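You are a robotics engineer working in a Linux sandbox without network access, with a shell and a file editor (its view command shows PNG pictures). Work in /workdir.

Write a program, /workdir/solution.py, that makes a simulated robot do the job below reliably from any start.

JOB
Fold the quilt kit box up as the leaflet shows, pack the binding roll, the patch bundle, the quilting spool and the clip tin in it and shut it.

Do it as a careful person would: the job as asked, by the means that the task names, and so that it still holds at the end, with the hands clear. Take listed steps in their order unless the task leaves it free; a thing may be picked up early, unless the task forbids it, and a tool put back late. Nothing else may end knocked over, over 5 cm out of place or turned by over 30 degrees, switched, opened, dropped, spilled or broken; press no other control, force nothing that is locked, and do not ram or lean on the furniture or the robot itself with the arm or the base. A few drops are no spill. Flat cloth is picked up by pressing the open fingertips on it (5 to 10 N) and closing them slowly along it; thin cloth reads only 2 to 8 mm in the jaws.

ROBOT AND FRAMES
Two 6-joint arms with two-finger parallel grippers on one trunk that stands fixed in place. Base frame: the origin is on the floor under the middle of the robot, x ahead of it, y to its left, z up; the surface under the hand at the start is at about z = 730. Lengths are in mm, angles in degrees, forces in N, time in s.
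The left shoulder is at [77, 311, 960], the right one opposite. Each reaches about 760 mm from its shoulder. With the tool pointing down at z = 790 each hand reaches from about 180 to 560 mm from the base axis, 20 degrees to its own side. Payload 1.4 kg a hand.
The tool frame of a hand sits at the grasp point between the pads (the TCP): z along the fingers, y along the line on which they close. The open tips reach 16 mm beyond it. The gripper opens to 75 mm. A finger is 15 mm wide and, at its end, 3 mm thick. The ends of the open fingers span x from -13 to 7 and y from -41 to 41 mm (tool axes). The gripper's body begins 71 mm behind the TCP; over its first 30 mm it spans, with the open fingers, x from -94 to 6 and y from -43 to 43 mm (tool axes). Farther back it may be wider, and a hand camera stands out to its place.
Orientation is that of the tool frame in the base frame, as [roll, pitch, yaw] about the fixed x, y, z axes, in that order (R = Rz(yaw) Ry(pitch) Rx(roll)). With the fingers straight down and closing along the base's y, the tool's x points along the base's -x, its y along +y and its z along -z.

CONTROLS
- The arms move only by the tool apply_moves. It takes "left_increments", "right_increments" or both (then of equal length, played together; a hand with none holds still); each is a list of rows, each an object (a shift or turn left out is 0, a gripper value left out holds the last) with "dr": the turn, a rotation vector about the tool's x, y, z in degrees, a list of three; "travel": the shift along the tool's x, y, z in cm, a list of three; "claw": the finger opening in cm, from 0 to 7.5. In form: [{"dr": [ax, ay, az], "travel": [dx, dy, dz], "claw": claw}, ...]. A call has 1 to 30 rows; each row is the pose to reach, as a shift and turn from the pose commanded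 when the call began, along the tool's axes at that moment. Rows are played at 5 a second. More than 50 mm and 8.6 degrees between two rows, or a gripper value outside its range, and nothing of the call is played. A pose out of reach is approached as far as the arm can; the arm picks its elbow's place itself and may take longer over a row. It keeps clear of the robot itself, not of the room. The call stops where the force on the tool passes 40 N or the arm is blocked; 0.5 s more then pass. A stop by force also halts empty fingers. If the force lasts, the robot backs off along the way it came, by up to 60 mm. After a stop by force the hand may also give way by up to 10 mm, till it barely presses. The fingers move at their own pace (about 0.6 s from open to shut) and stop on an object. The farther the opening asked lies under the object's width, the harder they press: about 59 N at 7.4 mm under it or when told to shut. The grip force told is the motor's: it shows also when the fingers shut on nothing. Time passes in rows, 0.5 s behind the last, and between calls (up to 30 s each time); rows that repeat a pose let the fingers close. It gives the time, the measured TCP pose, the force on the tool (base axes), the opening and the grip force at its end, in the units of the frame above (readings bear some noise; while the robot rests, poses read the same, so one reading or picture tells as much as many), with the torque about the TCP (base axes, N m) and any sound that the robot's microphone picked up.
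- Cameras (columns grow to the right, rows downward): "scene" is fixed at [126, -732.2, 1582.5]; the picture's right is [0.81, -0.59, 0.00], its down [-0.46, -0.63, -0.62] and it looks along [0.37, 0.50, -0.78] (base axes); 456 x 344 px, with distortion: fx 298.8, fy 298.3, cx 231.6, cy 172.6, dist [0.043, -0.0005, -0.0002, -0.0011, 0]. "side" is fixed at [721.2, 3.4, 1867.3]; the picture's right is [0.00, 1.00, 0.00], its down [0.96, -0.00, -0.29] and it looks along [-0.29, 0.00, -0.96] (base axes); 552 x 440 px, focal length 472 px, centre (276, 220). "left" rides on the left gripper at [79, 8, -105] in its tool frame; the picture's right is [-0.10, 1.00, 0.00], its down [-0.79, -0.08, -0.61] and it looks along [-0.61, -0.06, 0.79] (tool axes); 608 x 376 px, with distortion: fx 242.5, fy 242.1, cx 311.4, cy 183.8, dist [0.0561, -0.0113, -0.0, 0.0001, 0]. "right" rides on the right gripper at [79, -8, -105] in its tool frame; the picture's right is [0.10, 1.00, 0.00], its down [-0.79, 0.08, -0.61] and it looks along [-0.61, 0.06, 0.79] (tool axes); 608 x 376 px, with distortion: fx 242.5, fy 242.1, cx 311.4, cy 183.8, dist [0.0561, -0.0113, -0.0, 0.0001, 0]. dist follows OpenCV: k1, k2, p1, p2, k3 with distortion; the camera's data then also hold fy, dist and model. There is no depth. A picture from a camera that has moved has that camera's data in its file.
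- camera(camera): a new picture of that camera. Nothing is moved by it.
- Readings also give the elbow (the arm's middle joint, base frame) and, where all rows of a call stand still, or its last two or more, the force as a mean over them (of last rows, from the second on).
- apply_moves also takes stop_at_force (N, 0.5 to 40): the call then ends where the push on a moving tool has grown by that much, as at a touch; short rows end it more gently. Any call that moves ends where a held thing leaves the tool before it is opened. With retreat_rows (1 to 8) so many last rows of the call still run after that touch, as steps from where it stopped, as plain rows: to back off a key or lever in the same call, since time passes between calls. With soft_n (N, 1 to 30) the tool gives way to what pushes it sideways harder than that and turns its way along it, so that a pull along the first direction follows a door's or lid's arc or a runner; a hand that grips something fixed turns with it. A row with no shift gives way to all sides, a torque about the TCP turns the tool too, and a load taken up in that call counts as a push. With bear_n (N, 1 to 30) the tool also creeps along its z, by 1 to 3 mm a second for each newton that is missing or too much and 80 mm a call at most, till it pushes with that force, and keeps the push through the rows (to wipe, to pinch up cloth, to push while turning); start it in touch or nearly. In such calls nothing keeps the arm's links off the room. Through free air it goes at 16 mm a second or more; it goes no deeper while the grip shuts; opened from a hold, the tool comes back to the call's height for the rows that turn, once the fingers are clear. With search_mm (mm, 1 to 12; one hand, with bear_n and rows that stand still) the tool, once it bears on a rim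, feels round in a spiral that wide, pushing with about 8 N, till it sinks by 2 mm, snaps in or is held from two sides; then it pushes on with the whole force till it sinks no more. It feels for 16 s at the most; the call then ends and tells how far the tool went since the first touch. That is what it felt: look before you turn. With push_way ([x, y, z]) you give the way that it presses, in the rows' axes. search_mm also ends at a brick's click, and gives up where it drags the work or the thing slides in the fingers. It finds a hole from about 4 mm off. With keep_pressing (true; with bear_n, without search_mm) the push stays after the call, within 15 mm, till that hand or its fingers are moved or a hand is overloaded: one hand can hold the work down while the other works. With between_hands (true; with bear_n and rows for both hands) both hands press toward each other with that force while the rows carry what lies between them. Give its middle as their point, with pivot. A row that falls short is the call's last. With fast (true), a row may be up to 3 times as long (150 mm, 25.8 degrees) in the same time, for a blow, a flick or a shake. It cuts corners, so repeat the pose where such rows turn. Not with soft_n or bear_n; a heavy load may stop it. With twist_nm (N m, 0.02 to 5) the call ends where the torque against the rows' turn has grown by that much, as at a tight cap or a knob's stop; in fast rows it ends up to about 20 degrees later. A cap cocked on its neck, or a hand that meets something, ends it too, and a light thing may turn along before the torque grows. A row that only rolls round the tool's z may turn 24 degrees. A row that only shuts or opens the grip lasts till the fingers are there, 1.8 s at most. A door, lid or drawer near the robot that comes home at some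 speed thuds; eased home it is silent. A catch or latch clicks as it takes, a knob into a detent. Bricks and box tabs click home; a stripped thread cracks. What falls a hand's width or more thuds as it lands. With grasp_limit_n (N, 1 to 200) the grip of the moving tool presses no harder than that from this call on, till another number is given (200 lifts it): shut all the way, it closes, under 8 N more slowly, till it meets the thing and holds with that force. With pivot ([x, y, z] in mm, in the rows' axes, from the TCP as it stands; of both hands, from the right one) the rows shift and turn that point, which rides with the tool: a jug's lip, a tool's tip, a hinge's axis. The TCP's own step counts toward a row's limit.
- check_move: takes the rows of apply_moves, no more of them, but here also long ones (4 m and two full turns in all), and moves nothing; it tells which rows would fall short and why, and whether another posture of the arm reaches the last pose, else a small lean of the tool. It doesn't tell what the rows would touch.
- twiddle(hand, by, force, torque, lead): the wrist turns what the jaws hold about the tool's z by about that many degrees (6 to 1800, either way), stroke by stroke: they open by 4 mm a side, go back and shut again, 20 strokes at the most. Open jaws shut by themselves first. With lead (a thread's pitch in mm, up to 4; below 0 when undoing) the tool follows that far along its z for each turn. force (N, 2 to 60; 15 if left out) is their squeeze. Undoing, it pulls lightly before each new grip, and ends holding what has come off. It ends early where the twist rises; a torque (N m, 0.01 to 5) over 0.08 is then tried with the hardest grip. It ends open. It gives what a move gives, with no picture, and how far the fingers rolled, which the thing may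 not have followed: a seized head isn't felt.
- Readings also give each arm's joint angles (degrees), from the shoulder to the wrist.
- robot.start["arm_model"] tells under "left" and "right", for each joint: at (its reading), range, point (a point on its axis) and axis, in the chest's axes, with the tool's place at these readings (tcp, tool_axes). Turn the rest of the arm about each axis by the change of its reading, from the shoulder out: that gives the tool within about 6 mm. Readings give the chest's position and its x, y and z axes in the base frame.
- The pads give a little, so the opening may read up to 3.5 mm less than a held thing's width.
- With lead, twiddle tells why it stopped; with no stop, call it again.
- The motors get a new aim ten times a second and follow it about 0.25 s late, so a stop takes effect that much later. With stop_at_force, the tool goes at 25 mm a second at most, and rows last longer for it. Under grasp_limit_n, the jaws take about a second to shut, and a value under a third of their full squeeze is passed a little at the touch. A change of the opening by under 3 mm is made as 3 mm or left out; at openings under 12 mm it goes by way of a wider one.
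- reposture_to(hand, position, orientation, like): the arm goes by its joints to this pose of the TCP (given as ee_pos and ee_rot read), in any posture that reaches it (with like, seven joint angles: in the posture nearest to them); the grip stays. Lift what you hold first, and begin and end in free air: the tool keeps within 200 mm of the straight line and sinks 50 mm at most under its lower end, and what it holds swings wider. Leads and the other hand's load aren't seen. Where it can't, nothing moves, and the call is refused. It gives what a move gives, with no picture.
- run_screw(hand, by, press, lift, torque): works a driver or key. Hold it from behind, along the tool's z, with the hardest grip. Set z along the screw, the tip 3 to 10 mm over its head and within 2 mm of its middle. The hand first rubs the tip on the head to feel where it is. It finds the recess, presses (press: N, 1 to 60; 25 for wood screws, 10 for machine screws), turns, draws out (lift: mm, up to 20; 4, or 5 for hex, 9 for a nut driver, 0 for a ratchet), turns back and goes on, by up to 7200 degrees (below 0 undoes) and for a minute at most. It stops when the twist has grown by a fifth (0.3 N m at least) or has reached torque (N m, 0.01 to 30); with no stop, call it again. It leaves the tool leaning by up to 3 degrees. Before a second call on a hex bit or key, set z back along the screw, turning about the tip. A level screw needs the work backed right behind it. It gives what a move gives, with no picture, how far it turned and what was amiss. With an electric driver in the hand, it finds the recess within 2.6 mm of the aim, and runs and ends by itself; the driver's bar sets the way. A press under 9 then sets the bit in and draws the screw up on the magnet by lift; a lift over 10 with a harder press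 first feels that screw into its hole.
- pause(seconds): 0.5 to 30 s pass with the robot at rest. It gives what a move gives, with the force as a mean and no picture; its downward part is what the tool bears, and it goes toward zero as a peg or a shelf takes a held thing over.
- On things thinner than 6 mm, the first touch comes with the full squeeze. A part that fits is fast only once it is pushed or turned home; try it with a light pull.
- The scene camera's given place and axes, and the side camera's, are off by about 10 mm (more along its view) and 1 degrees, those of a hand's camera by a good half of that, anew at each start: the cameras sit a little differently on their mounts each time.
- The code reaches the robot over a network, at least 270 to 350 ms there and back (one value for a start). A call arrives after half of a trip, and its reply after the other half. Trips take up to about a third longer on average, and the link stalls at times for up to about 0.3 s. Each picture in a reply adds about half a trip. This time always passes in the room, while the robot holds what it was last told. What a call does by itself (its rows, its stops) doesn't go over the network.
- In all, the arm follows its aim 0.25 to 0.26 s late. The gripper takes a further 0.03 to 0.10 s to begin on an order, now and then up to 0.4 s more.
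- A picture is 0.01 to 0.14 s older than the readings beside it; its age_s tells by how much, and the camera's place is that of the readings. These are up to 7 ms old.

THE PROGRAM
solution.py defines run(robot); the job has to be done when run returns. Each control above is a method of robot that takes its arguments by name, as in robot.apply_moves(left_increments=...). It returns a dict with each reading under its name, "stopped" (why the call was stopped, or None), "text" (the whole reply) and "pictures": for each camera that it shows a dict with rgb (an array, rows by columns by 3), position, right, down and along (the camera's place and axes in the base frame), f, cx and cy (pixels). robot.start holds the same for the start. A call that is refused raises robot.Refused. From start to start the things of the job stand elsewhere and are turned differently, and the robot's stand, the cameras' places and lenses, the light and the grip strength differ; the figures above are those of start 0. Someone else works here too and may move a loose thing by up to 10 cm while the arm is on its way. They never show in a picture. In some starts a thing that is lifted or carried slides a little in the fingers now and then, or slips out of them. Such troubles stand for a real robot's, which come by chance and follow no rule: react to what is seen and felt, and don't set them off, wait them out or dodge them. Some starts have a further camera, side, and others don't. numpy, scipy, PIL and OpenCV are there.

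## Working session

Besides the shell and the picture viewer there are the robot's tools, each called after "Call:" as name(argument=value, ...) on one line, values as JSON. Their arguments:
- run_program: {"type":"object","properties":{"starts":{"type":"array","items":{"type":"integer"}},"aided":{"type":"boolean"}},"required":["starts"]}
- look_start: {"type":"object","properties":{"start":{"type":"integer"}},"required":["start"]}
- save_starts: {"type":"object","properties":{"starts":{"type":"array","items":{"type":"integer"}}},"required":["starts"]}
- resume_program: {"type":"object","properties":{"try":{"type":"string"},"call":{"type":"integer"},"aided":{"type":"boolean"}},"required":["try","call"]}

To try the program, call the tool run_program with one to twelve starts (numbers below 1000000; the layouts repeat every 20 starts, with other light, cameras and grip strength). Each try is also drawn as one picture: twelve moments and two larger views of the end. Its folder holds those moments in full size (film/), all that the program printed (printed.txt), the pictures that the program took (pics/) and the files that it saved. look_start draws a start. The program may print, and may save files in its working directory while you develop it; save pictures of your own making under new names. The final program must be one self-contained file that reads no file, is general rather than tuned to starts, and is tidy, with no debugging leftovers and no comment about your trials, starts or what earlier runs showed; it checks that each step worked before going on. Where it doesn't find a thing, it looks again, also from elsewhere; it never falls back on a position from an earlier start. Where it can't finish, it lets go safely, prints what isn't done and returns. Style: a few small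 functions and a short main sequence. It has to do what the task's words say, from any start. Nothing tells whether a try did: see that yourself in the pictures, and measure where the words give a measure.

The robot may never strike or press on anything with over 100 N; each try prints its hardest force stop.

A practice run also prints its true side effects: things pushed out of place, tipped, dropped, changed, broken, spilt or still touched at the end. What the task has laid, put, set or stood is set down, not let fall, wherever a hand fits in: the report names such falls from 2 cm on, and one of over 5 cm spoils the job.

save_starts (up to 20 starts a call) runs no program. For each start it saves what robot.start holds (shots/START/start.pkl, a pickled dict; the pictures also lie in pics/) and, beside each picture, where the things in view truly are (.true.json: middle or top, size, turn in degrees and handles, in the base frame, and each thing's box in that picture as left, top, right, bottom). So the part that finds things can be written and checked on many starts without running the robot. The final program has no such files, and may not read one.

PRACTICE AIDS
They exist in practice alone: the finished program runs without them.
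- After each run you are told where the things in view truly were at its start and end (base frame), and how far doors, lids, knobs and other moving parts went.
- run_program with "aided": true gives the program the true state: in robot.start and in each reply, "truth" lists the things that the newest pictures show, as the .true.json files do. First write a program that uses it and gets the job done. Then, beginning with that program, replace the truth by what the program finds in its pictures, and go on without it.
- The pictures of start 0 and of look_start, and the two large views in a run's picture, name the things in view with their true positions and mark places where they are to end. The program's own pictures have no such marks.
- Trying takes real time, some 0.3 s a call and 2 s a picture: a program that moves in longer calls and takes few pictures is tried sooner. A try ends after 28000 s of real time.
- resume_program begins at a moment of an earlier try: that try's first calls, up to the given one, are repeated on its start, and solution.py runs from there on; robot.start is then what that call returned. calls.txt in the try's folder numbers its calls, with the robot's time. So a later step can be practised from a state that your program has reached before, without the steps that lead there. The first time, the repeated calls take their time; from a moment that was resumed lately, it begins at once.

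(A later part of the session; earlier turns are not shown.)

```bash
cd /workdir && ls && wc -l src/*.py && cat mk.sh q.sh && cat src/a_kin.py src/b_arm.py
```

```text
__pycache__
an1.py
an2.py
an3.py
an4.py
an5.py
an6.py
avg.png
bodyfit.py
clear.py
e.py
e2.py
kin.py
lay.py
lg.py
lg2.py
lib0.py
lib1.py
m.jpg
m.png
m1.txt
m2.png
m_shut.txt
main.txt
mk.sh
mont.py
p.sh
pics
q.sh
rect.py
rect2.py
runs
shots
solution.py
src
start0
t.py
top.py
truthlib.py
vis0.py
  103 src/a_kin.py
  203 src/b_arm.py
   77 src/c_box.py
  108 src/c_eye.py
   73 src/c_things.py
   91 src/c_world.py
  186 src/d_fold.py
  142 src/e_walls.py
  163 src/f_lid.py
  127 src/g_pack.py
   81 src/h_main.py
   85 src/x_dev.py
 1439 total
#!/bin/bash
# ./mk.sh [checkpoint.pkl] < main
cd /workdir; (cat src/[a-x]_*.py; if [ -n "$1" ]; then echo "BLOB='$(base64 -w0 $1)'"; else echo "BLOB=None"; fi; cat) > solution.py; python3 -m py_compile solution.py
#!/bin/bash
# q.sh N : summary of the last N runs ; q.sh run from to [width]: calls from..to of that run
cd /workdir
if [ $# -le 1 ]; then for d in $(ls -d runs/* | tail -${1:-1}); do echo "== $d $(grep MARK $d/out.txt | cut -d' ' -f3 | tr '\n' ' ')"; grep 'DONE' $d/out.txt | tail -1; grep 'FAILED\|^!\|REACH' $d/out.txt | grep -v click | sed -e 's/  */ /g; s/\[ /[/g' | cut -c1-170 | tail -5; tail -3 $d/printed.txt | grep -v FAILED | cut -c1-200; done
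else sed -e 's/  */ /g; s/\[ /[/g; s/front ear/fe/g; s/back ear/be/g; s/\. / /g; s/\.\]/]/g' runs/$1/out.txt | awk -v a=$2 -v b=$3 '{ if ($1 ~ /^[0-9]+$/) n=$1; else if ($1=="want") n+=1; if (n>=a && n<=b) print }' | cut -c1-${4:-150}; fi
import re

import cv2
import numpy as np
from scipy.linalg import block_diag
from scipy.optimize import least_squares
from scipy.spatial.transform import Rotation

A = np.array
X, Y, Z = np.eye(3)
TABLE = 730.0
TIP = A([0, 0, 17.0])
DOWN = np.diag([-1.0, 1, -1])
WRIST = A([44, 0, 166.3])
SIGN = {'right': 1, 'left': -1}
LOW = A([-148, -88, 2, -88, 2, -118.0])
HIGH = A([173, 118, 175, 88, 178, 118.0])
STIFF = A([1.4, 1.4, 1.4, 0.22, 0.2, 0.2])
FLEX = A([0, 0, 0.11, 0.44, 0.44, 0.44])


def sin(a):
    return np.sin(np.radians(a))


def cos(a):
    return np.cos(np.radians(a))


def atan(y, x):
    return np.degrees(np.arctan2(y, x))


def norm(v):
    return np.linalg.norm(v, axis=-1)


def rot(v):
    """Rotation matrix of a rotation vector in degrees."""
    return cv2.Rodrigues(np.radians(A(v, float)))[0]


def unrot(R):
    return np.degrees(Rotation.from_matrix(R).as_rotvec())


def heading(a):
    return A([cos(a), sin(a), 0])


def tool(yaw, tilt=0, toward=None):
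    """Tool pointing down and turned by yaw, its tip then swung by tilt toward a heading."""
    toward = yaw if toward is None else toward
    return rot(-tilt * heading(toward + 90)) @ rot(yaw * Z) @ DOWN


def between(R0, R1, k):
    """Tool axes part of the way from R0 to R1, turning so that the wrist never passes its back side."""
    parts = []
    for R in (R0, R1):
        tilt = np.cross(-Z, R[:, 2])
        tilt *= atan(norm(tilt), -R[2, 2]) / max(norm(tilt), 1e-9)
        parts.append(np.r_[tilt, atan(*(rot(-tilt) @ R @ DOWN)[1::-1, 0])])
    v = parts[0] + (parts[1] - parts[0]) * k
    return rot(v[:3]) @ rot(v[3] * Z) @ DOWN


def shoulder(side):
    return A([60, -300.0 * SIGN[side], 960])


def chain(side, q):
    """Joint origins, joint axes, TCP and tool axes of an arm."""
    s, base = SIGN[side], shoulder(side)
    R = rot(s * q[0] * Z)
    p1 = base + 20 * R[:, 0]
    p2 = p1 + R @ rot(q[1] * Y) @ [0, 0, 264]
    p3 = p2 + R @ rot((q[1] + q[2]) * Y) @ [-60, 0, 245]
    R4 = R @ rot((q[1] + q[2] + q[3]) * Y)
    wrist = p3 + 74 * R4[:, 2]
    T = R4 @ rot(s * (q[4] - 90) * X) @ rot(s * q[5] * Z)
    axes = A([s * Z, R[:, 1], R[:, 1], R[:, 1], s * R4[:, 0], s * T[:, 2]])
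    return A([base, p1, p2, p3, wrist, wrist]), axes, wrist + T @ WRIST, T


def forward(side, q):
    return chain(side, q)[2:]


def inverse(side, p, T):
    """Joint angles for a TCP pose, and the least room left to full stretch or a joint's end."""
    s, w = SIGN[side], p - T @ WRIST - shoulder(side)
    a = atan(w[1], w[0])
    M = rot(-a * Z) @ T
    pitch = atan(M[0, 2], M[2, 2]) % 360
    r, h = np.hypot(w[0], w[1]) - 20 - 74 * sin(pitch), w[2] - 74 * cos(pitch)
    d, upper, fore = np.hypot(r, h), 264, np.hypot(60, 245)
    bend = np.degrees(np.arccos(np.clip((d * d - upper ** 2 - fore ** 2) / (2 * upper * fore), -1, 1)))
    q2 = atan(r, h) - atan(fore * sin(bend), upper + fore * cos(bend))
    q3 = bend + atan(60, 245)
    q5 = 90 - s * np.degrees(np.arcsin(np.clip(M[1, 2], -1, 1)))
    q = A([s * a, q2, q3, pitch - q2 - q3, q5, s * atan(M[1, 0], M[1, 1])])
    return q, min(upper + fore - d, (q - LOW).min(), (HIGH - q).min())


def gravity(side, q):
    """Torques that the arm's own weight puts on its joints."""
    points, axes, _, T = chain(side, q)
    masses = ((1, 1.5, points[1:3].mean(0)), (2, 1.0, points[2:4].mean(0)), (3, 0.8, points[4]),
              (5, 0.8, points[4] + T @ [10, 0, 70]))
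    return sum(-9.8e-3 * kg * np.cross(axes, at - points)[:, 2] * (np.arange(6) <= link) for link, kg, at in masses)


def drag(side, q):
    """How far friction lets each joint trail its command: rising (row 0) and falling (row 1)."""
    g2, g3 = abs(gravity(side, q)[1:3])
    return A([[0.3, 0.3 + 0.09 * g2, 0.1 + 0.15 * g3, 0.7, 0.8, 0.75],
              [0.3, 0.45 + 0.11 * g2, 0.15 + 0.2 * g3, 0.8, 0.8, 0.75]])


class Arm:
    """One arm, commanded by its joints so that friction, sag under a push and its errors are allowed for.

    The errors: six joint offsets, the shift and lean of its foot, the shift and turn of its camera.
    """

    def __init__(self, robot, side):
        self.robot, self.side = robot, side
        self.error, self.gain, self.clicks = np.zeros(17), np.ones((2, 6)), 0
        self.read(robot.start)
        self.halt(self.q)
        self.restart()

    def read(self, reply):
        side = self.side
        self.reply, self.opening = reply, reply[side + '_opening']
        self.squeeze = reply[side + '_gripper_force']
        self.clicks += str(reply.get('heard')).count('click')
        q = np.delete(A(reply[side + '_joint angles']), 2)
        points, axes, p, R = chain(side, q)
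        seen = Rotation.from_euler('xyz', reply[side + '_ee_rot'], degrees=True).as_matrix()
        J = np.r_[np.radians(np.cross(axes, p - points)).T, axes.T, np.eye(6)]
        error = np.r_[reply[side + '_ee_pos'] - p, unrot(seen @ R.T), np.zeros(6)]
        self.q = q + np.linalg.lstsq(J, error, rcond=None)[0]

    def halt(self, cmd):
        self.cmd, self.goal, self.lead, self.push = cmd, self.q, np.zeros(6), np.zeros(3)

    def restart(self):
        """Make the place where the arm stands its commanded one."""
        q, (p, R) = self.q, forward(self.side, self.q)
        angles = Rotation.from_matrix(R).as_euler('xyz', degrees=True)
        try:
            self.read(self.robot.reposture_to(hand=self.side, position=p.tolist(), orientation=angles.tolist(),
                                              like=np.insert(q, 2, 0).tolist()))
            self.halt(q)
        except self.robot.Refused as e:
            print('! refused', e)

    def place(self, q, at, error):
        p, R = forward(self.side, q + error[:6] + FLEX * gravity(self.side, q))
        foot, lean = shoulder(self.side), rot([*error[9:11], 0])
        return foot + error[6:9] + lean @ (p + R @ at - foot), lean @ R

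    def pose(self, at=TIP, error=None):
        """Where a point of the tool is, and the tool's axes."""
        return self.place(self.q - 0.07 * (self.cmd - self.q), at, self.error if error is None else error)

    def aim(self, at=TIP):
        """Where a point of the tool was last sent, and the tool's axes."""
        return self.place(self.goal, at, self.error)

    def solve(self, p, R, at=TIP):
        """Joint readings that bring a point of the tool to a place, and the room left to the joints' ends."""
        foot, lean = shoulder(self.side), rot([*self.error[9:11], 0])
        q = inverse(self.side, foot + (p - R @ at - foot - self.error[6:9]) @ lean, lean.T @ R)
        return q[0] - self.error[:6] - FLEX * gravity(self.side, q[0]), q[1]

    def lag(self, q, lead):
        d = drag(self.side, q) * self.gain
        return lead * np.where(lead > 0, d[0], d[1])

    def learn(self, moved):
        d = drag(self.side, self.q)
        for j in np.flatnonzero(moved):
            k = int(self.lead[j] < 0)
            seen = (self.cmd[j] - self.q[j]) * np.sign(self.lead[j]) / d[k, j]
            self.gain[k, j] += 0.5 * (np.clip(seen, 0.4, 1.8) - self.gain[k, j])

    def increments(self, rows):
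        """Rows of joint commands and openings, in the form that the robot takes."""
        (p0, R0), steps = forward(self.side, self.cmd), []
        for cmd, claw in rows:
            p, R = forward(self.side, cmd)
            steps.append({'dr': unrot(R0.T @ R).tolist(), 'travel': (R0.T @ (p - p0) / 10).tolist()})
            if claw is not None:
                steps[-1]['claw'] = float(np.clip(claw, 0, 75)) / 10
        return {self.side + '_increments': steps}

    def short_steps(self, rows):
        """The rows, with more between them where a step would be too long."""
        steps, last = [], self.cmd
        for cmd, claw in rows:
            (p0, R0), (p1, R1) = forward(self.side, last), forward(self.side, cmd)
            n = int(max(norm(p1 - p0) / 46, norm(unrot(R0.T @ R1)) / 7.8, abs(cmd - last).max() / 14)) + 1
            steps += [(last + (cmd - last) * (i + 1) / n, claw) for i in range(n)]
            last = cmd
        return steps

    def play(self, cmds, claws, **options):
        """Play joint commands, one or more rows each. False if the robot cut them short."""
        rows = self.short_steps(zip(cmds, claws))
        while rows:
            self.read(self.robot.apply_moves(**self.increments(rows[:30]), **options))
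            note(self, rows[:30][-1][0])
            stop = re.search(r'stopped in row (\d+)', self.reply['text'])
            short = re.search(r'out of reach.*?row (\d+):.*?short by ([\d.]+) mm and ([\d.]+)', self.reply['text'])
            if stop and 'held thing' in self.reply['text']:
                self.cmd = self.q
                rows = self.short_steps(rows[int(stop[1]) - 1:])
            elif self.reply['stopped']:
                self.halt(self.q)
                return False
            elif short:
                before, after = ([self.cmd] + [cmd for cmd, _ in rows])[int(short[1]) - 1:][:2]
                (p0, R0), (p, R) = forward(self.side, before), forward(self.side, after)
                left = (float(short[2]) + 3 * float(short[3])) / (norm(p - p0) + 3 * norm(unrot(R0.T @ R)) + 0.01)
                self.halt(after + (before - after) * min(left, 1))
                return False
            else:
                self.cmd, rows = rows[:30][-1][0], rows[30:]
        return True

    def plan(self, stops, at, claw=None, step=30, turn=6):
        """Joint commands and openings that lead a point of the tool through stops (place, axes, force, opening).

        A stop may leave out the force. With an opening, the fingers follow it and 'at' is a function of it.
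        """
        width = self.opening
        point = at if callable(at) else lambda w: at
        (p0, R0), f0 = self.aim(point(width)), self.push
        run, cmds, claws = np.zeros(6), [], []
        for p1, R1, *rest in stops:
            f1 = rest[0] + np.zeros(3) if rest else np.zeros(3)
            w1 = rest[1] if len(rest) > 1 else width
            swing = 2 * norm(unrot(R0.T @ between(R0, R1, 0.5)))
            n = int(max(norm(p1 - p0) / step, swing / turn, norm(f1 - f0) / 4, abs(w1 - width) / 8) - 0.01) + 1
            for k in np.arange(1, n + 1) / n:
                p, w = p0 + (p1 - p0) * k, width + (w1 - width) * k
                q, room = self.solve(p, between(R0, R1, k), point(w))
                if room < 1 and k == 1: print('REACH', self.side, p, q, room)
                points, axes = chain(self.side, q + self.error[:6])[:2]
                torque = np.cross(axes, p - points) @ (f0 + (f1 - f0) * k) / 1000
                d = q - self.goal
                run = np.where(run * d > 0, run + d, d)
                self.lead, self.goal = np.clip(self.lead + d / 0.15, -1, 1), q
                cmds.append(np.clip(q + 0.93 * self.lag(q, self.lead) + torque / STIFF, LOW + 0.5, HIGH - 0.5))
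                claws.append(w if len(rest) > 1 else claw)
            p0, R0, f0, width = p1, R1, f1, w1
        self.push = f0
        return cmds, claws, run

    def move(self, *stops, at=TIP, claw=None, step=30, turn=6, hold=1, free=False, **options):
        (cmds, claws, run), start = self.plan(stops, at, claw, step, turn), self.q
        done = self.play(cmds + cmds[-1:] * hold, claws + claws[-1:] * hold, **options)
        if done and free:
            self.learn((abs(run) > 0.6) & (abs(self.q - start) > 0.2) & (abs(self.lead) > 0.9))
        return done

    def feel(self, at, most):
        """Take what a point of the tool has fallen short by as a change of the load on it. Gives that way."""
        at = at(self.opening) if callable(at) else at
        here = self.pose(at)[0]
        points, axes = chain(self.side, self.q + self.error[:6])[:2]
        J, short = np.cross(axes, here - points), self.aim(at)[0] - here
        push = self.push + 0.7 * np.linalg.solve(np.radians(J.T) @ (J / STIFF[:, None]) / 1000 + 0.3 * np.eye(3), short)
        self.push = push * min(1, most / max(norm(push), 1))
        return short

    def bear(self, p, R, *opening, at=TIP, most=12, more=0, **options):
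        """Go to a stop against a load."""
        self.move((p, R, self.push + more, *opening), at=at, **options)
        return self.feel(at, most)

    def settle(self, within=1.0):
        """In free air, work off what friction has left of the last move."""
        for _ in range(3):
            (p, R), (p1, R1) = self.pose(), self.aim()
            if norm(p - p1) < within and norm(unrot(R.T @ R1)) < within:
                return
            error, start = self.goal - self.q, self.q
            way, off = np.sign(error), abs(error) > [0.05, 0.06, 0.06, 0.12, 0.15, 0.3]
            lag = abs(self.lag(self.goal, way))
            lead = np.maximum(0.8 * lag, np.minimum((self.cmd - self.q) * way, 1.5 * lag) - 0.25 * abs(error))
            cmd, self.lead = np.where(off, self.goal + way * lead, self.cmd), np.where(off, way, self.lead)
            self.play([(self.cmd + cmd) / 2, cmd, cmd], [None] * 3)
            self.learn(off & ((self.q - start) * way > 0.12))

    def grip(self, width, force=200):
        self.play([self.cmd] * 2, [width] * 2, grasp_limit_n=float(force))

    def wait(self, seconds):
        self.read(self.robot.pause(seconds=seconds))

    def picture(self):
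        return Picture(self.robot.camera(camera=self.side)['pictures'][self.side], *forward(self.side, self.q))
```

```bash
cd /workdir && cat src/c_box.py src/c_world.py src/d_fold.py
```

```text
# The blank lying flat, y toward its front wall: each panel's parent, a point of its crease, its outward way.
CARD = 3.0
CREASES = {'front': ('base', 84.2 * Y, Y), 'top': ('front', 134.2 * Y, Y), 'inner': ('top', 140.9 * Y, Y),
           'back': ('base', -84.2 * Y, -Y), 'lid': ('back', -134.3 * Y, -Y), 'tuck': ('lid', -291.5 * Y, -Y)}
SHAPES = {'base': [(93.5, -84.2), (93.5, 84.2)], 'front': [(94, 84.2), (94, 134.2)],
          'top': [(91.3, 134.2), (91.3, 140.9)], 'inner': [(90.9, 140.9), (87.7, 187.8)],
          'back': [(93.5, -134.3), (93.5, -84.2)], 'lid': [(88.9, -291.5), (88.9, -134.3)],
          'tuck': [(73.2, -334.5), (85.2, -291.5)]}
SHAPES = {name: A(half + [(-x, y) for x, y in half[::-1]]) for name, half in SHAPES.items()}
for mark, sign in (('-', -1), ('+', 1)):
    CREASES['side' + mark] = ('base', 93.5 * sign * X, sign * X)
    CREASES['front ear' + mark] = ('side' + mark, A([118 * sign, 80.8, 0]), Y)
    CREASES['back ear' + mark] = ('side' + mark, A([118 * sign, -80.8, 0]), -Y)
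    CREASES['wing' + mark] = ('lid', A([88.9 * sign, -230, 0]), sign * X)
    for name, shape in {'side': [(93.5, -80.8), (144, -80.8), (144, 80.8), (93.5, 80.8)],
                        'front ear': [(96.7, 80.8), (142.5, 80.8), (142, 120), (131.7, 139.5), (96.7, 139.5)],
                        'back ear': [(96.7, -140.3), (132.3, -140.3), (142, -120.8), (142.5, -80.8), (96.7, -80.8)],
                        'wing': [(88.9, -288.7), (131.5, -272.5), (131.5, -187.7), (115, -159.7), (103, -148),
                                 (88.9, -142)]}.items():
        SHAPES[name + mark] = A(shape)[::sign] * [sign, 1]


def rim(shape, gap=7):
    """Points along a panel's outline, each with the outline's direction."""
    points = []
    for a, b in zip(shape, np.roll(shape, -1, 0)):
        n = int(norm(b - a) / gap)
        points += [[*(a + (b - a) * (i + 0.5) / n), 0, *((b - a) / norm(b - a)), 0] for i in range(n)]
    return A(points)


RIMS = {name: rim(shape) for name, shape in SHAPES.items()}
RIMS['inner'][:, 1] += 3.5 * (RIMS['inner'][:, 1] > 187) * (abs(abs(RIMS['inner'][:, 0]) - 51.5) < 16.5)


class Box:
    """Place of the box and the angles of its creases."""

    def __init__(self, centre, yaw, angles=np.zeros(len(CREASES))):
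        self.centre, self.yaw, self.angle = A([centre[0], centre[1], TABLE]), yaw, dict(zip(CREASES, angles))

    def way(self, v):
        return rot(self.yaw * Z) @ v

    def __call__(self, x, y, z):
        return self.centre + self.way([x, y, z])

    def frames(self, **angles):
        """For each panel, the rotation and shift that take the flat blank's middle plane into the room."""
        frames = {'base': (rot(self.yaw * Z), self.centre + CARD / 2 * Z)}
        for name, (parent, point, out) in CREASES.items():
            (R, p), fold = frames[parent], rot(A([out[1], -out[0], 0]) * angles.get(name, self.angle[name]))
            frames[name] = R @ fold, p + R @ (point - fold @ point)
        return frames

    def rims(self, eye):
        """The panels' outlines as an eye sees them, and steps along them that keep the card on the left."""
        points, steps = [], []
        for name, (R, p) in self.frames().items():
            face = np.sign((eye - p) @ R[:, 2])
            middle, step = p + RIMS[name][:, :3] @ R.T, RIMS[name][:, 3:] @ R.T
            cut_shows = (((eye - middle) * np.cross(step, R[:, 2])).sum(1) > 0) * np.clip((middle[:, 2] - TABLE - 4) / 16, 0, 1)
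            points.append(middle + np.outer(0.5 - cut_shows, face * CARD * R[:, 2]))
            steps.append(face * step)
        return np.vstack(points), np.vstack(steps)

    def covers(self, eye, points):
        """Which lines of sight from an eye through these points meet a panel."""
        met = np.zeros(len(points), bool)
        for name, (R, p) in self.frames().items():
            e, rays, shape = (eye - p) @ R, (points - eye) @ R, SHAPES[name]
            k = (np.sign(e[2]) * CARD / 2 - e[2]) / (rays[:, 2] + 1e-9)
            d, edge = (e + k[:, None] * rays)[:, None, :2] - shape, np.roll(shape, -1, 0) - shape
            met |= (edge[:, 0] * d[..., 1] > edge[:, 1] * d[..., 0]).all(1) & (k > 0)
        return met


ARM_DOUBT = A([0.6, 0.8, 0.6, 2.2, 1.5, 2.5, 8, 4, 4, 0.2, 0.5, 5, 4, 7, 0.4, 0.4, 0.4])
SHAKE = A([0.7, 0.7, 0.7, 0.12, 0.12, 0.12])
PARTS = {'right': slice(17, 34), 'left': slice(34, 51)}


class World:
    """One running estimate of the box's place, its creases' angles and the errors of both arms and their cameras."""

    def __init__(self, robot):
        self.robot, self.right, self.left = robot, Arm(robot, 'right'), Arm(robot, 'left')
        self.x = np.r_[420.0, -190, -12, np.zeros(48)]
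        self.P = np.diag(np.r_[100, 100, 30, np.full(14, 0.1), ARM_DOUBT, ARM_DOUBT] ** 2)

    @property
    def box(self):
        return Box(self.x[:2], self.x[2], self.x[3:17])

    def clicks(self):
        return self.left.clicks + self.right.clicks

    def expect(self, crease, angle, doubt=10):
        i = 3 + list(CREASES).index(crease)
        self.x[i], self.P[i], self.P[:, i] = angle, 0, 0
        self.P[i, i] = doubt ** 2

    def loosen(self, mm=8, to=None):
        """Allow for the box having slid, or having been led to a new place."""
        self.P[:3, :3] += np.diag([mm, mm, mm / 4]) ** 2
        if to:
            self.x[:3] = *to.centre[:2], to.yaw

    def camera(self, arm, picture, x):
        error = x[PARTS[arm.side]]
        eye, R = arm.pose(picture.lens + error[11:14], error)
        shake = x[51:] if len(x) > 51 else np.zeros(6)
        return eye + shake[:3], rot(shake[3:]) @ R @ rot(error[14:]) @ picture.axes

    def fit(self, arm, picture, start, P, reaches):
        """The estimate that best joins what was known with the edges and fingertips in a picture."""
        prior, tips = np.r_[start, np.zeros(6)], picture.fingertips(arm.opening)
        x, known = prior, np.linalg.inv(block_diag(P, np.diag(SHAKE ** 2)))
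        for reach in reaches:
            eye, axes = self.camera(arm, picture, x)
            index, pixels, normals = picture.outline(Box(x[:2], x[2], x[3:17]), eye, axes, 8 if reach > 3 else 1.5)
            if len(index) < 20:
                return None
            shift, found = picture.edges(pixels, normals, reach)
            index, edges, normals = index[found], (pixels + shift[:, None] * normals)[found], normals[found]

            def misses(x):
                mount = x[PARTS[arm.side]][11:]
                points = Box(x[:2], x[2], x[3:17]).rims(eye)[0][index]
                off = picture.pixels(points, *self.camera(arm, picture, x)) - edges
                ends = [picture.pixels(p, picture.lens + mount[:3], rot(mount[3:]) @ picture.axes) - uv for p, uv in tips]
                return np.concatenate([(off * normals).sum(1), *ends])

            miss, J, scale = misses(x), np.zeros((len(edges) + 2 * len(tips), 57)), max(reach / 4, 0.8)
            for i in np.r_[:17, PARTS[arm.side], 51:57]:
                J[:, i] = (misses(x + 0.01 * np.eye(57)[i]) - miss) / 0.01
            step, weight = np.zeros(57), np.full(len(miss), 0.3 / scale ** 2)
            for _ in range(6):
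                information = known + J.T * weight @ J
                step = np.linalg.solve(information, known @ (prior - x) - J.T * weight @ miss)
                weight = 1 / (scale ** 2 + (miss + J @ step) ** 2)
            x = x + step
        borne, denied = picture.agreement(Box(x[:2], x[2], x[3:17]), *self.camera(arm, picture, x))
        return x[:51], np.linalg.inv(information)[:51, :51], borne, denied

    def suppose(self, arm, picture, angles, anew):
        """The fit that begins at these crease angles and, if anew, wherever the box is found on the table."""
        x, P = self.x.copy(), self.P.copy()
        x[3:17] = list({**self.box.angle, **angles}.values())
        if anew:
            x[:3] = picture.search(Box(x[:2], x[2], x[3:17]), *self.camera(arm, picture, x), range(-48, 49, 4))
            P[:3, :3] += np.diag([40, 40, 10]) ** 2
        return self.fit(arm, picture, x, P, (36, 20, 10, 5, 3, 3)) or (x, P, 0, 0)

    def look(self, arm, wide=False, guesses=({},)):
        """Bring the estimate up to date with a picture from a hand. False where it doesn't show the box."""
        picture = arm.picture()
        for anew in (False, True)[wide:]:
            x, P, borne, denied = max((self.suppose(arm, picture, angles, anew) for angles in guesses),
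                                      key=lambda fit: fit[2] - 2 * fit[3])
            seen(self, arm, picture, (x, P, borne, denied))
            if borne >= (30 if anew else 14) and denied < 0.2 * borne:
                self.x, self.P = x, P
                self.right.error, self.left.error = x[PARTS['right']], x[PARTS['left']]
                return True
        return False


WIDTH = {'side': 50.5, 'wing': 42.6, 'tuck': 43, 'inner': 46.9}


class Failed(Exception):
    """A step that could not be done."""


class Crease:
    """Tool poses about a crease that lies on the table: one finger inside it, the other beyond its flap."""

    def __init__(self, box, flap, along, hand):
        _, point, out = CREASES[flap]
        self.out, self.hand = box.way(out), hand
        self.axis = np.cross(self.out, Z)
        self.point = box(*point) + CARD * Z + along * self.axis
        self.width = WIDTH[flap.strip('+-')]

    def axes(self, roll):
        y = self.hand * self.out
        return rot(self.axis * roll) @ np.c_[np.cross(Z, y), y, -Z]

    def inner_tip(self, opening):
        return TIP - self.hand * opening / 2 * Y

    def outer_tip(self, opening):
        return TIP + self.hand * opening / 2 * Y

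    def spot(self, angle, r):
        """A point on the flap's outer face when it stands at an angle."""
        return self.point - CARD / 2 * Z + rot(self.axis * angle) @ (r * self.out - CARD / 2 * Z)

    def most_roll(self, arm, p, at, most):
        return next((roll for roll in range(most, 10, -2) if arm.solve(p, self.axes(roll), at)[1] > 3), 10)


def travel(arm, p, R, over=90, at=TIP, **options):
    """Go up, across and to the place above a point."""
    p0, R0 = arm.aim(at)
    up = max(TABLE + over - p0[2], 0) * Z
    arm.move((p0 + up, R0), (A([p[0], p[1], max(TABLE + over, p[2])]), R), at=at, step=45, turn=7.5,
             free=True, **options)
    arm.restart()


def park(arm):
    travel(arm, A([260, -430 * SIGN[arm.side], 930]), tool(0), 170)


def survey(world, arm, views, wide=False):
    """Look at the box from several sides, which also shows how the arm and its camera are off."""
    good = 0
    for place, R in views:
        p = world.box(*place)
        p[0] = np.clip(p[0], 290, 440)
        travel(arm, p, R, 110, claw=75)
        good += world.look(arm, wide and not good)
    if good < 2:
        raise Failed('the box is not to be seen')


def review(world, arm, place=(-60, -120, 190), yaw=0, guesses=({},)):
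    """Look at the whole box from above."""
    travel(arm, world.box(*place), tool(yaw), claw=75, grasp_limit_n=200)
    world.loosen()
    if not world.look(arm, guesses=guesses):
        find_again(world, arm)


def aim_at(world, arm, flap, along, hand):
    """Hover over a crease with open fingers, and look till the box is found where the hand expects it."""
    for _ in range(4):
        c = Crease(world.box, flap, along, hand)
        travel(arm, c.point, c.axes(-3), 70, c.inner_tip(c.width + 11), claw=c.width + 11, grasp_limit_n=200)
        world.loosen()
        if not world.look(arm):
            find_again(world, arm)
        elif norm(Crease(world.box, flap, along, hand).point - c.point) < 20:
            return Crease(world.box, flap, along, hand)
    raise Failed('the box does not stay in sight')


def find_again(world, arm):
    for place in ((-110, 0, 200), (-60, -90 * SIGN[arm.side], 200)):
        travel(arm, world.box(*place), tool(0), claw=75)
        if world.look(arm, True):
            return
    raise Failed('the box is not to be seen')


def pinch(arm, c):
    """Press one fingertip on a flap's root and close the other on its edge."""
    wide, root = c.width + 11, c.point - 4 * c.out
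    arm.move((root + 8 * Z, c.axes(-3)), at=c.inner_tip(wide), step=20, free=True)
    arm.settle()
    arm.move((root, c.axes(-3)), (root, c.axes(-3), -20 * Z), at=c.inner_tip(wide), step=3)
    arm.move((root, c.axes(-3), -21 * Z - 4.5 * c.out), at=c.inner_tip(c.width), claw=c.width - 24, hold=6,
             grasp_limit_n=15)
    state(arm, 'pinch', c.inner_tip(arm.opening))


def tip_up(arm, c, most):
    """Roll the hand about the pinched flap's root, and let the flap go."""
    wide, root, push = c.width + 11, c.point - 4 * c.out, arm.push
    for roll in np.linspace(0, c.most_roll(arm, root, c.inner_tip(arm.opening), most), 4)[1:]:
        if arm.squeeze < 2 or not arm.move((root, c.axes(roll), push), at=c.inner_tip(arm.opening), turn=3, hold=0):
            break
    state(arm, f'roll {roll:.0f}', c.inner_tip(arm.opening))
    arm.move((root, arm.aim()[1], push / 3, wide), (root + 10 * Z, c.axes(0), 0, wide), at=c.inner_tip, hold=0,
             grasp_limit_n=200)


def clamp(arm, c, angle, force=60):
    """Shut on a half raised flap, rising so that its edge stays put on the pad."""
    deep, root = c.width * sin(angle) - 5, c.point - 2 * c.out + 4 * Z
    wide = c.width * cos(angle) + 17
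    arm.move((root + 8 * Z, c.axes(0), 0, wide), at=c.inner_tip, step=20, free=True)
    arm.settle()
    arm.move((root, c.axes(0), 0, wide), (root, c.axes(0), 0, wide - 15),
             *[(root + (c.width * sin(a) - deep - 4) * Z, c.axes(0), -1 * Z, deep * cos(a) / sin(a))
               for a in np.linspace(angle + 6, 90, 8)], at=c.inner_tip, grasp_limit_n=force)
    arm.grip(0, force)
    state(arm, f'clamp {angle:.0f}')
    return 1 < arm.opening < 6


def overbend(arm, c, roll=62):
    """Keep a flap that is held by its faces bent far over, so that it springs back no farther than upright."""
    hinge = c.point - CARD / 2 * Z
    at = TIP + (arm.pose()[0] - hinge)[2] * Z
    shift = next((d for d in range(0, 80, 5) if arm.solve(hinge + d * c.out, c.axes(roll), at)[1] > 2), 80)
    nearer = hinge + shift * c.out
    arm.move((hinge + Z, c.axes(0)), at=at, step=15, turn=3)
    state(arm, 'dragged', at)
    arm.move((hinge, c.axes(15), -Z), (nearer, c.axes(45), -2 * Z), (nearer, c.axes(roll), -5 * Z), at=at, step=12, turn=4)
    state(arm, f'bend {roll} {norm(nearer-hinge):.0f}', at)
    arm.wait(20)
    state(arm, 'held', at)
    arm.move((nearer + Z, c.axes(30)), (hinge + 2 * Z, c.axes(10)), (hinge + Z, c.axes(0)), at=at, step=12, turn=5)
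    arm.settle(2)
    state(arm, 'back', at)
    arm.grip(36)
    let_go(arm, 50)
    state(arm, 'done')


def lift_flap(world, arm, flap, along, hand, goal):
    """Tip a flap up stroke by stroke till it rests at an angle. Leaves the hand above it."""
    for _ in range(12):
        c = aim_at(world, arm, flap, along, hand)
        angle = world.box.angle[flap]
        if angle > goal:
            return c
        pinch(arm, c)
        tip_up(arm, c, 48 if goal - angle > 25 or goal > 25 else 30)
        world.expect(flap, angle + 12)
        goal -= angle > goal - 8
    raise Failed(f'the {flap} does not come up')


def grip_flap(world, arm, flap, along, hand, force=60):
    """Take a flap by its faces, which stands it upright."""
    for _ in range(3):
        c = lift_flap(world, arm, flap, along, hand, 31 if flap == 'tuck' else 35)
        if clamp(arm, c, max(world.box.angle[flap], 37), force):
            return
        world.expect(flap, 35)
    raise Failed(f'the {flap} could not be gripped')


def raise_flap(world, arm, flap, along, hand, goal=None):
    grip_flap(world, arm, flap, along, hand)
    world.loosen(to=goal)
    overbend(arm, Crease(world.box, flap, along, hand))
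    world.expect(flap, 88, 2)
    for ear in (name for name, (parent, _, _) in CREASES.items() if parent == flap):
        world.expect(ear, -16, 8)


def raise_tuck(world, arm):
    """Bend the tuck no farther than upright, so that it keeps the spring that holds the lid shut."""
    grip_flap(world, arm, 'tuck', 20, -1)
    arm.grip(60)
    let_go(arm, 50)
    world.expect('tuck', 46, 2)
```

```bash
cd /workdir && cat src/e_walls.py src/f_lid.py
```

```text
def slant(arm, points, toward, least, yaw=None):
    """Tool axes with the tip swung toward a heading, by as little as it takes to reach all the points."""
    yaw = toward - 90 * SIGN[arm.side] if yaw is None else yaw
    tilt = next((t for t in range(least, 50, 3) if min(arm.solve(p, tool(yaw, t, toward))[1] for p in points) > 12), 50)
    print('slant', tilt)
    return tool(yaw, tilt, toward)


def hold(arm, p, R, push=-16 * Z, clear=7):
    """Press on the card with the shut fingers."""
    travel(arm, p, R, claw=0, grasp_limit_n=30)
    arm.move((p + clear * Z, R), step=25, free=True)
    arm.settle(1.5)
    arm.move((p, R), (p, R, -3 * Z), (p, R, push), step=4)
    state(arm, 'hold')
    if norm(arm.pose()[0] - p) > clear + 5:
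        raise Failed('the box gives way under the finger')


def let_go(arm, up=90):
    p, R = arm.aim()
    arm.move((p, R), (p + up * Z, R), hold=0)


def fold_ear(world, arm, ear, most, toward, least, yaw=None):
    """Sweep an ear round with the shut fingers, rising so that it does not scrape on the floor of the box."""
    box, (side, point, out) = world.box, CREASES[ear]
    end, hand, middle = out[1], np.sign(point[0]), 97
    stops = [(box(hand * (middle + 42), end * 120, 16), 0), (box(hand * (middle + 15), end * 126, 16), 0)]
    for a in range(0, most + 1, 15):
        r = 46 - min(a, 120) / 25
        stops.append((box(hand * (middle - r * sin(a)), end * (82 + r * cos(a)), np.interp(a, [0, 60, 75, 120], [16, 25, 25, 15])),
                      box.way([-hand * cos(a), -end * sin(a), 0]) * min(a / 60 + 0.3, 1.5)))
    R = slant(arm, [p for p, _ in stops], toward, least, yaw)
    travel(arm, stops[0][0], R, claw=0, grasp_limit_n=30)
    arm.move((stops[0][0], R), step=20, free=True)
    arm.settle(2)
    for i in range(1, len(stops), 2):
        arm.move(*[(p, R, push) for p, push in stops[i:i + 2]], hold=0)
        state(arm, ear)
    away = box(hand * 52, end * 118, 16)
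    arm.move((box(hand * 56, end * 62, 15), R), (box(hand * 52, end * 90, 15), R), (away, R), (away + 65 * Z, R))
    state(arm, 'up')
    world.expect(ear, 0.58 * (most - 13))


def straddle(arm, box, hand):
    """Press one finger on the floor of the box, and hold a side upright with the other."""
    p, R = box(hand * 42, -45, CARD), rot(box.way(20 * X)) @ tool(box.yaw + 90)
    at = lambda opening: TIP + hand * opening / 2 * Y
    travel(arm, p, R, 80, at(75), claw=75, grasp_limit_n=200)
    arm.move((p + 7 * Z, R), at=at, step=25, free=True)
    arm.settle(2)
    arm.move((p, R), (p, R, -20 * Z), at=at, step=4)
    arm.move((p, R, -20 * Z, 56), at=at)
    state(arm, 'straddle', at(arm.opening))


def release(arm, hand):
    at = lambda opening: TIP + hand * opening / 2 * Y
    p, R = arm.aim(at(arm.opening))
    arm.move((p, R, arm.push, 72), (p, R, 0, 72), (p + 75 * Z, R, 0, 72), at=at, hold=0)


def squeeze(arm, hand, opening):
    at = lambda opening: TIP + hand * opening / 2 * Y
    arm.move((*arm.aim(at(arm.opening)), arm.push, opening), at=at)


def lead(arm, box, x, R, path, at):
    """Push along a path across the front wall: rows of y, z, the change of the load, and the opening."""
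    for y, z, more_y, more_z, opening in path:
        arm.bear(box(x, y, z), R, opening, at=at, more=box.way([0, more_y, more_z]), most=16, hold=0, step=12)
        state(arm, f'want {y:.0f} {z} {arm.push}', at(arm.opening))


def roll_front(world):
    """Push the front wall up and the inner wall over it, till a push from straight above holds both."""
    arm, box, at = world.left, world.box, TIP + 2 * Y
    start, R = box(-60, 200, 7), tool(-165, 38, -75)
    travel(arm, start, R, claw=0, grasp_limit_n=60)
    arm.move((start, R), at=at, step=20, free=True)
    arm.settle()
    state(arm, 'start', at)
    squeeze(world.right, 1, 74)
    path = [(181, 7, -1, 0), (173, 9, -4, 0), (169, 16, -4.5, 1), (165, 25, -3.5, 2)]
    path += [(84 + 83 * cos(a), 1.5 + 83 * sin(a), -2.3 * sin(a), 2.3 * cos(a)) for a in range(28, 101, 12)]
    path += [(82.5 + 31 * cos(a), 58 + 31 * sin(a), *force) for a, force in
             ((135, (-3.5, -2.5)), (152, (-3, -5)), (170, (-1.5, -6)), (188, (0, -6.5)), (203, (0, -7)), (203, (0, -7)))]
    load = np.zeros(3)
    for i, (y, z, *force) in enumerate(path):
        if i == 10:
            squeeze(world.right, 1, 53)
        more, load = box.way([0, *force]) - load, box.way([0, *force])
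        short = arm.bear(box(-60, y, z), R, at=at, more=more, most=14, hold=0, step=12)
        state(arm, f'want {y:.0f} {z:.0f} {arm.push}', at)


def take_over(world):
    """Put the right hand's fingers astride the rolled wall, so that the left hand can leave it."""
    arm, box, x = world.right, world.box, 18
    R, at = rot(box.way(12 * Y)) @ tool(box.yaw, 16, box.yaw + 90), lambda opening: TIP + opening / 2 * Y
    release(arm, 1)
    travel(arm, box(x, 55, 90), R, at=at(44), claw=44, grasp_limit_n=200)
    arm.move((box(x, 93, 85), R), (box(x, 93, 70), R), at=at, free=True)
    arm.settle()
    state(arm, 'over', at(44))
    lead(arm, box, x, R, [(93, 54, 0, -2, 44), (92, 42, 0, -1, 42), (90, 37, 0, 0, 40)], at)
    p, Q = world.left.pose()
    world.left.move((p + 8 * Z, Q), (p + A([0, 10, 35]), Q), (p + A([0, 60, 65]), Q), (p + A([20, 170, 100]), Q))
    state(world.left, 'left up')


def lock_front(world):
    """Close the rolled wall in the right hand, and press it down with both till its tabs click."""
    left, right, box = world.left, world.right, world.box
    R, Q, clicks = tool(box.yaw, -12), tool(-165, 46, -86), world.clicks()
    lead(right, box, 18, R, [(86, 24, 0, 0, 33), (86, 22, 0, 1, 27), (86, 22, 0, 1, 20), (86, 22, 0, 1, 13)],
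         lambda opening: TIP + opening / 2 * Y)
    right.grip(0, 24)
    state(right, 'shut')
    p = right.pose()[0]
    right.move((p, R, -6 * Z))
    ridge = A([p[0], p[1], TABLE + 54])
    hold(left, ridge + box.way([-86, -14, -2]), Q, -23 * Z, 20)
    for force in (18, 24, 28, 31, 31):
        right.move((p, R, -force * Z), hold=10)
        state(right, f'press {force}')
        if world.clicks() > clicks:
            break
    let_go(left, 20)
    left.move((ridge + box.way([-86, 90, 60]), Q))
    right.move((right.pose()[0], R))
    leave_wall(right)
    hold(right, ridge - box.way([18, 1, 0]), tool(box.yaw + 75), -29 * Z)
    right.wait(8)
    state(right, 'ridge')
    let_go(right, 30)
    if world.clicks() == clicks:
        raise Failed('the front wall does not lock')


FORK = 35


def take_wall(arm, box, x, lean):
    """Grip the doubled front wall by its faces."""
    p, R = box(x, 81, 22), tool(box.yaw, lean)
    travel(arm, p, R, claw=40, grasp_limit_n=200)
    arm.move((p, R), free=True)
    arm.settle()
    arm.move((p, R, 0, 14), (p, R, 0, 0), hold=4, grasp_limit_n=40)
    state(arm, 'wall')


def leave_wall(arm):
    arm.move((*arm.pose(), 0, 44))
    let_go(arm, 70)


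def shift_box(world, arm, goal, x=0, lean=0):
    """Draw the box to a place by its front wall, and keep hold of it."""
    take_wall(arm, world.box, x, lean)
    arm.move((goal(x, 81, 22), tool(goal.yaw, lean)), step=12, turn=2)
    arm.settle(2)
    world.loosen(to=goal)
    state(arm, 'shifted')


def flatten_ear(world, hand):
    """Squeeze a back ear against its side wall, so that it springs back no farther than the back wall's crease."""
    arm, box = world.right, world.box
    R, at = rot(box.way(20 * X)) @ tool(box.yaw + 90), lambda opening: TIP - hand * opening / 2 * Y
    travel(arm, box(hand * 110, -122, 24), R, at=at(55), claw=55, grasp_limit_n=200)
    arm.move((box(hand * 110, -122, 24), R), at=at, free=True)
    arm.settle()
    for x, y, opening in ((110, -90, 55), (109, -68, 50), (100, -58, 32), (96, -54, 18), (95, -54, 9)):
        arm.move((box(hand * x, y, 24), R, 0, opening), at=at, step=12)
        state(arm, 'ear', at(arm.opening))
    arm.move(*[(box(hand * x, y, z), R, 0, 48) for x, y, z in ((106, -62, 24), (108, -100, 40), (108, -110, 80))], at=at)
    state(arm, 'ear', at(arm.opening))
    world.expect('back ear' + '-+'[hand > 0], 90)


def raise_lid(world):
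    """Swing the back wall and the lid upright by a wing, which turns between the pads."""
    arm, at = world.right, TIP - 8 * Z
    aim_at(world, arm, 'wing+', -5, -1)
    box = world.box

    def pose(angle, r=28):
        R, p = box.frames(back=angle, lid=0, **{'wing+': 91})['wing+']
        return p + R @ [88.9 + r, -225, 0], rot(box.way((20 - 0.5 * angle) * X)) @ tool(box.yaw + 90)

    arm.move(pose(0), at=at, claw=30, free=True)
    arm.settle()
    arm.grip(0, 15)
    state(arm, 'wing', at)
    for angle in range(8, 100, 11):
        arm.bear(*pose(angle), at=at, most=4, hold=0)
        state(arm, f'lid {angle}', at)
    for angle in (75, 55, 40):
        arm.move(pose(angle), at=at, hold=0)
        state(arm, f'lid {angle}', at)
    arm.grip(70)
    arm.move(pose(40, r=90), at=at)
    state(arm, 'off')
    world.expect('back', 35)
    world.expect('lid', 0, 10)


def on_lid(box, angle):
    """Place and axes of a fingertip behind the lid when that has swung by an angle."""
    R, p = box.frames(back=min(angle, 89), lid=max(angle - 89, 0))['lid']
    lean = np.interp(angle, [30, 80, 115, 135], [8, 35, 35, 25])
    slope = max(angle, 110 - lean)
    return p + R @ [0, -293, -CARD / 2] + box.way([0, 35 * cos(slope), -35 * sin(slope)]), tool(box.yaw, lean, box.yaw + 90)


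def on_tuck(box, rise, bend):
    """A point on the tuck's outer face, by how the lid rises and how the tuck is bent."""
    y = -84.2 + 157.2 * cos(rise) + 31 * cos(bend - rise) + CARD / 2 * sin(bend - rise)
    return box(0, y, 51.6 + 157.2 * sin(rise) - 31 * sin(bend - rise) + CARD / 2 * cos(bend - rise))


def swing_lid(arm, box):
    """Push the lid over from behind till its wings are inside the walls."""
    start = box.angle['back'] + box.angle['lid']
    p, R = on_lid(box, start)
    travel(arm, p - box.way(30 * Y), R, 210, claw=0, grasp_limit_n=30)
    arm.move((p - box.way(30 * Y), R), free=True)
    for angle in [*np.linspace(start, 125, 7), 134, 142, 150]:
        short = arm.bear(*on_lid(box, angle), most=6, hold=0)
        state(arm, f'shut {angle:.0f} {short} {arm.push}')
        if norm(short) > 18:
            raise Failed('the lid is stuck')


def back_up(arm, box):
    """Stand the open fingers on the table behind the box."""
    p, R = box(0, -95, 3), tool(box.yaw + 90, 30)
    arm.move((arm.pose()[0] + box.way([0, -25, 25]), arm.aim()[1]), (box(0, -135, 110), R), claw=70)
    arm.move((box(0, -125, 15), R), (p + 6 * Z, R), free=True)
    arm.settle(1.5)
    arm.move((p, R), (p, R, -14 * Z), step=4)
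    state(arm, 'back')


def lead_tuck(arm, box, R):
    """Bend the tuck with one fingertip while the other keeps the lid down, and lower it behind the front wall."""
    at = TIP + FORK / 2 * Y
    for rise, bend, more in ((26, 62, 2), (26, 74, 1.5), (25, 86, 1), (24, 96, 0), (21, 100, -0.5), (17, 100, -0.5), (12, 100, 0)):
        short = arm.bear(on_tuck(box, rise, bend), R, at=at, more=box.way(-more * Y), step=8)
        state(arm, f'tuck {rise} {bend} {short} {arm.push}', at)


def press_lid(arm, box):
    """Swing the lower finger clear of the front wall, and press the lid down flush with the upper one."""
    at, R, force = lambda opening: TIP - opening / 2 * Y, tool(box.yaw, 25, box.yaw - 90), 2
    p = arm.pose(at(arm.opening))[0]
    arm.move((p, R, -force * Z, FORK), (p, R, -force * Z, 56), at=at, turn=4)
    state(arm, 'clear', at(56))
    for z in (70, 60, 55, 54, 54, 54):
        arm.move((A([*p[:2], TABLE + z]) + box.way(3 * Y), R, box.way([0, force / 3, -force])), at=at, step=8)
        state(arm, f'press {arm.push}', at(56))
        height = arm.pose(at(56))[0][2] - TABLE
        force = np.clip(force + (height - z) / 4, 0, 14)
        if height < 55.5:
            break


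def push_shut(world):
    """Push the lid over, lead its tuck in behind the front wall and press it down."""
    left, right, box = world.left, world.right, world.box
    R, at = tool(box.yaw, 48, box.yaw - 90), TIP + FORK / 2 * Y
    hold(left, box(0, 80, 54), R, box.way([0, -3, -16]))
    swing_lid(right, box)
    left.move(left.aim(), (box(0, 125, 85), R), hold=0)
    left.move((box(0, 120, 140), R), (on_tuck(box, 35, 46), R), at=at, claw=FORK)
    left.move((on_tuck(box, 30, 46), R), (on_tuck(box, 26, 54), R, -1.3 * Z), at=at, step=8)
    state(left, 'on tuck', at)
    back_up(right, box)
    lead_tuck(left, box, R)
    press_lid(left, box)
    let_go(left, 60)
    right.move(right.aim(), (box(0, -135, 30), right.aim()[1]), (box(0, -170, 150), right.aim()[1]))


def shut_lid(world):
    for _ in range(3):
        box = world.box
        travel(world.left, box(-20, 130, 110), tool(box.yaw - 20, 40, box.yaw - 85), claw=75, grasp_limit_n=200)
        world.loosen(3)
        world.look(world.left)
        push_shut(world)
        park(world.left)
        for crease, angle, doubt in (('back', 88, 3), ('lid', 91, 10), ('tuck', 87, 5)):
            world.expect(crease, angle, doubt)
        review(world, world.right, (-110, -30, 250), guesses=[{}, {'lid': 78}, {'lid': 55, 'tuck': 50},
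                                                              {'back': 55, 'lid': 45, 'tuck': 50}])
        if world.box.angle['back'] + world.box.angle['lid'] > 174:
            return
    raise Failed('the lid does not stay shut')
```

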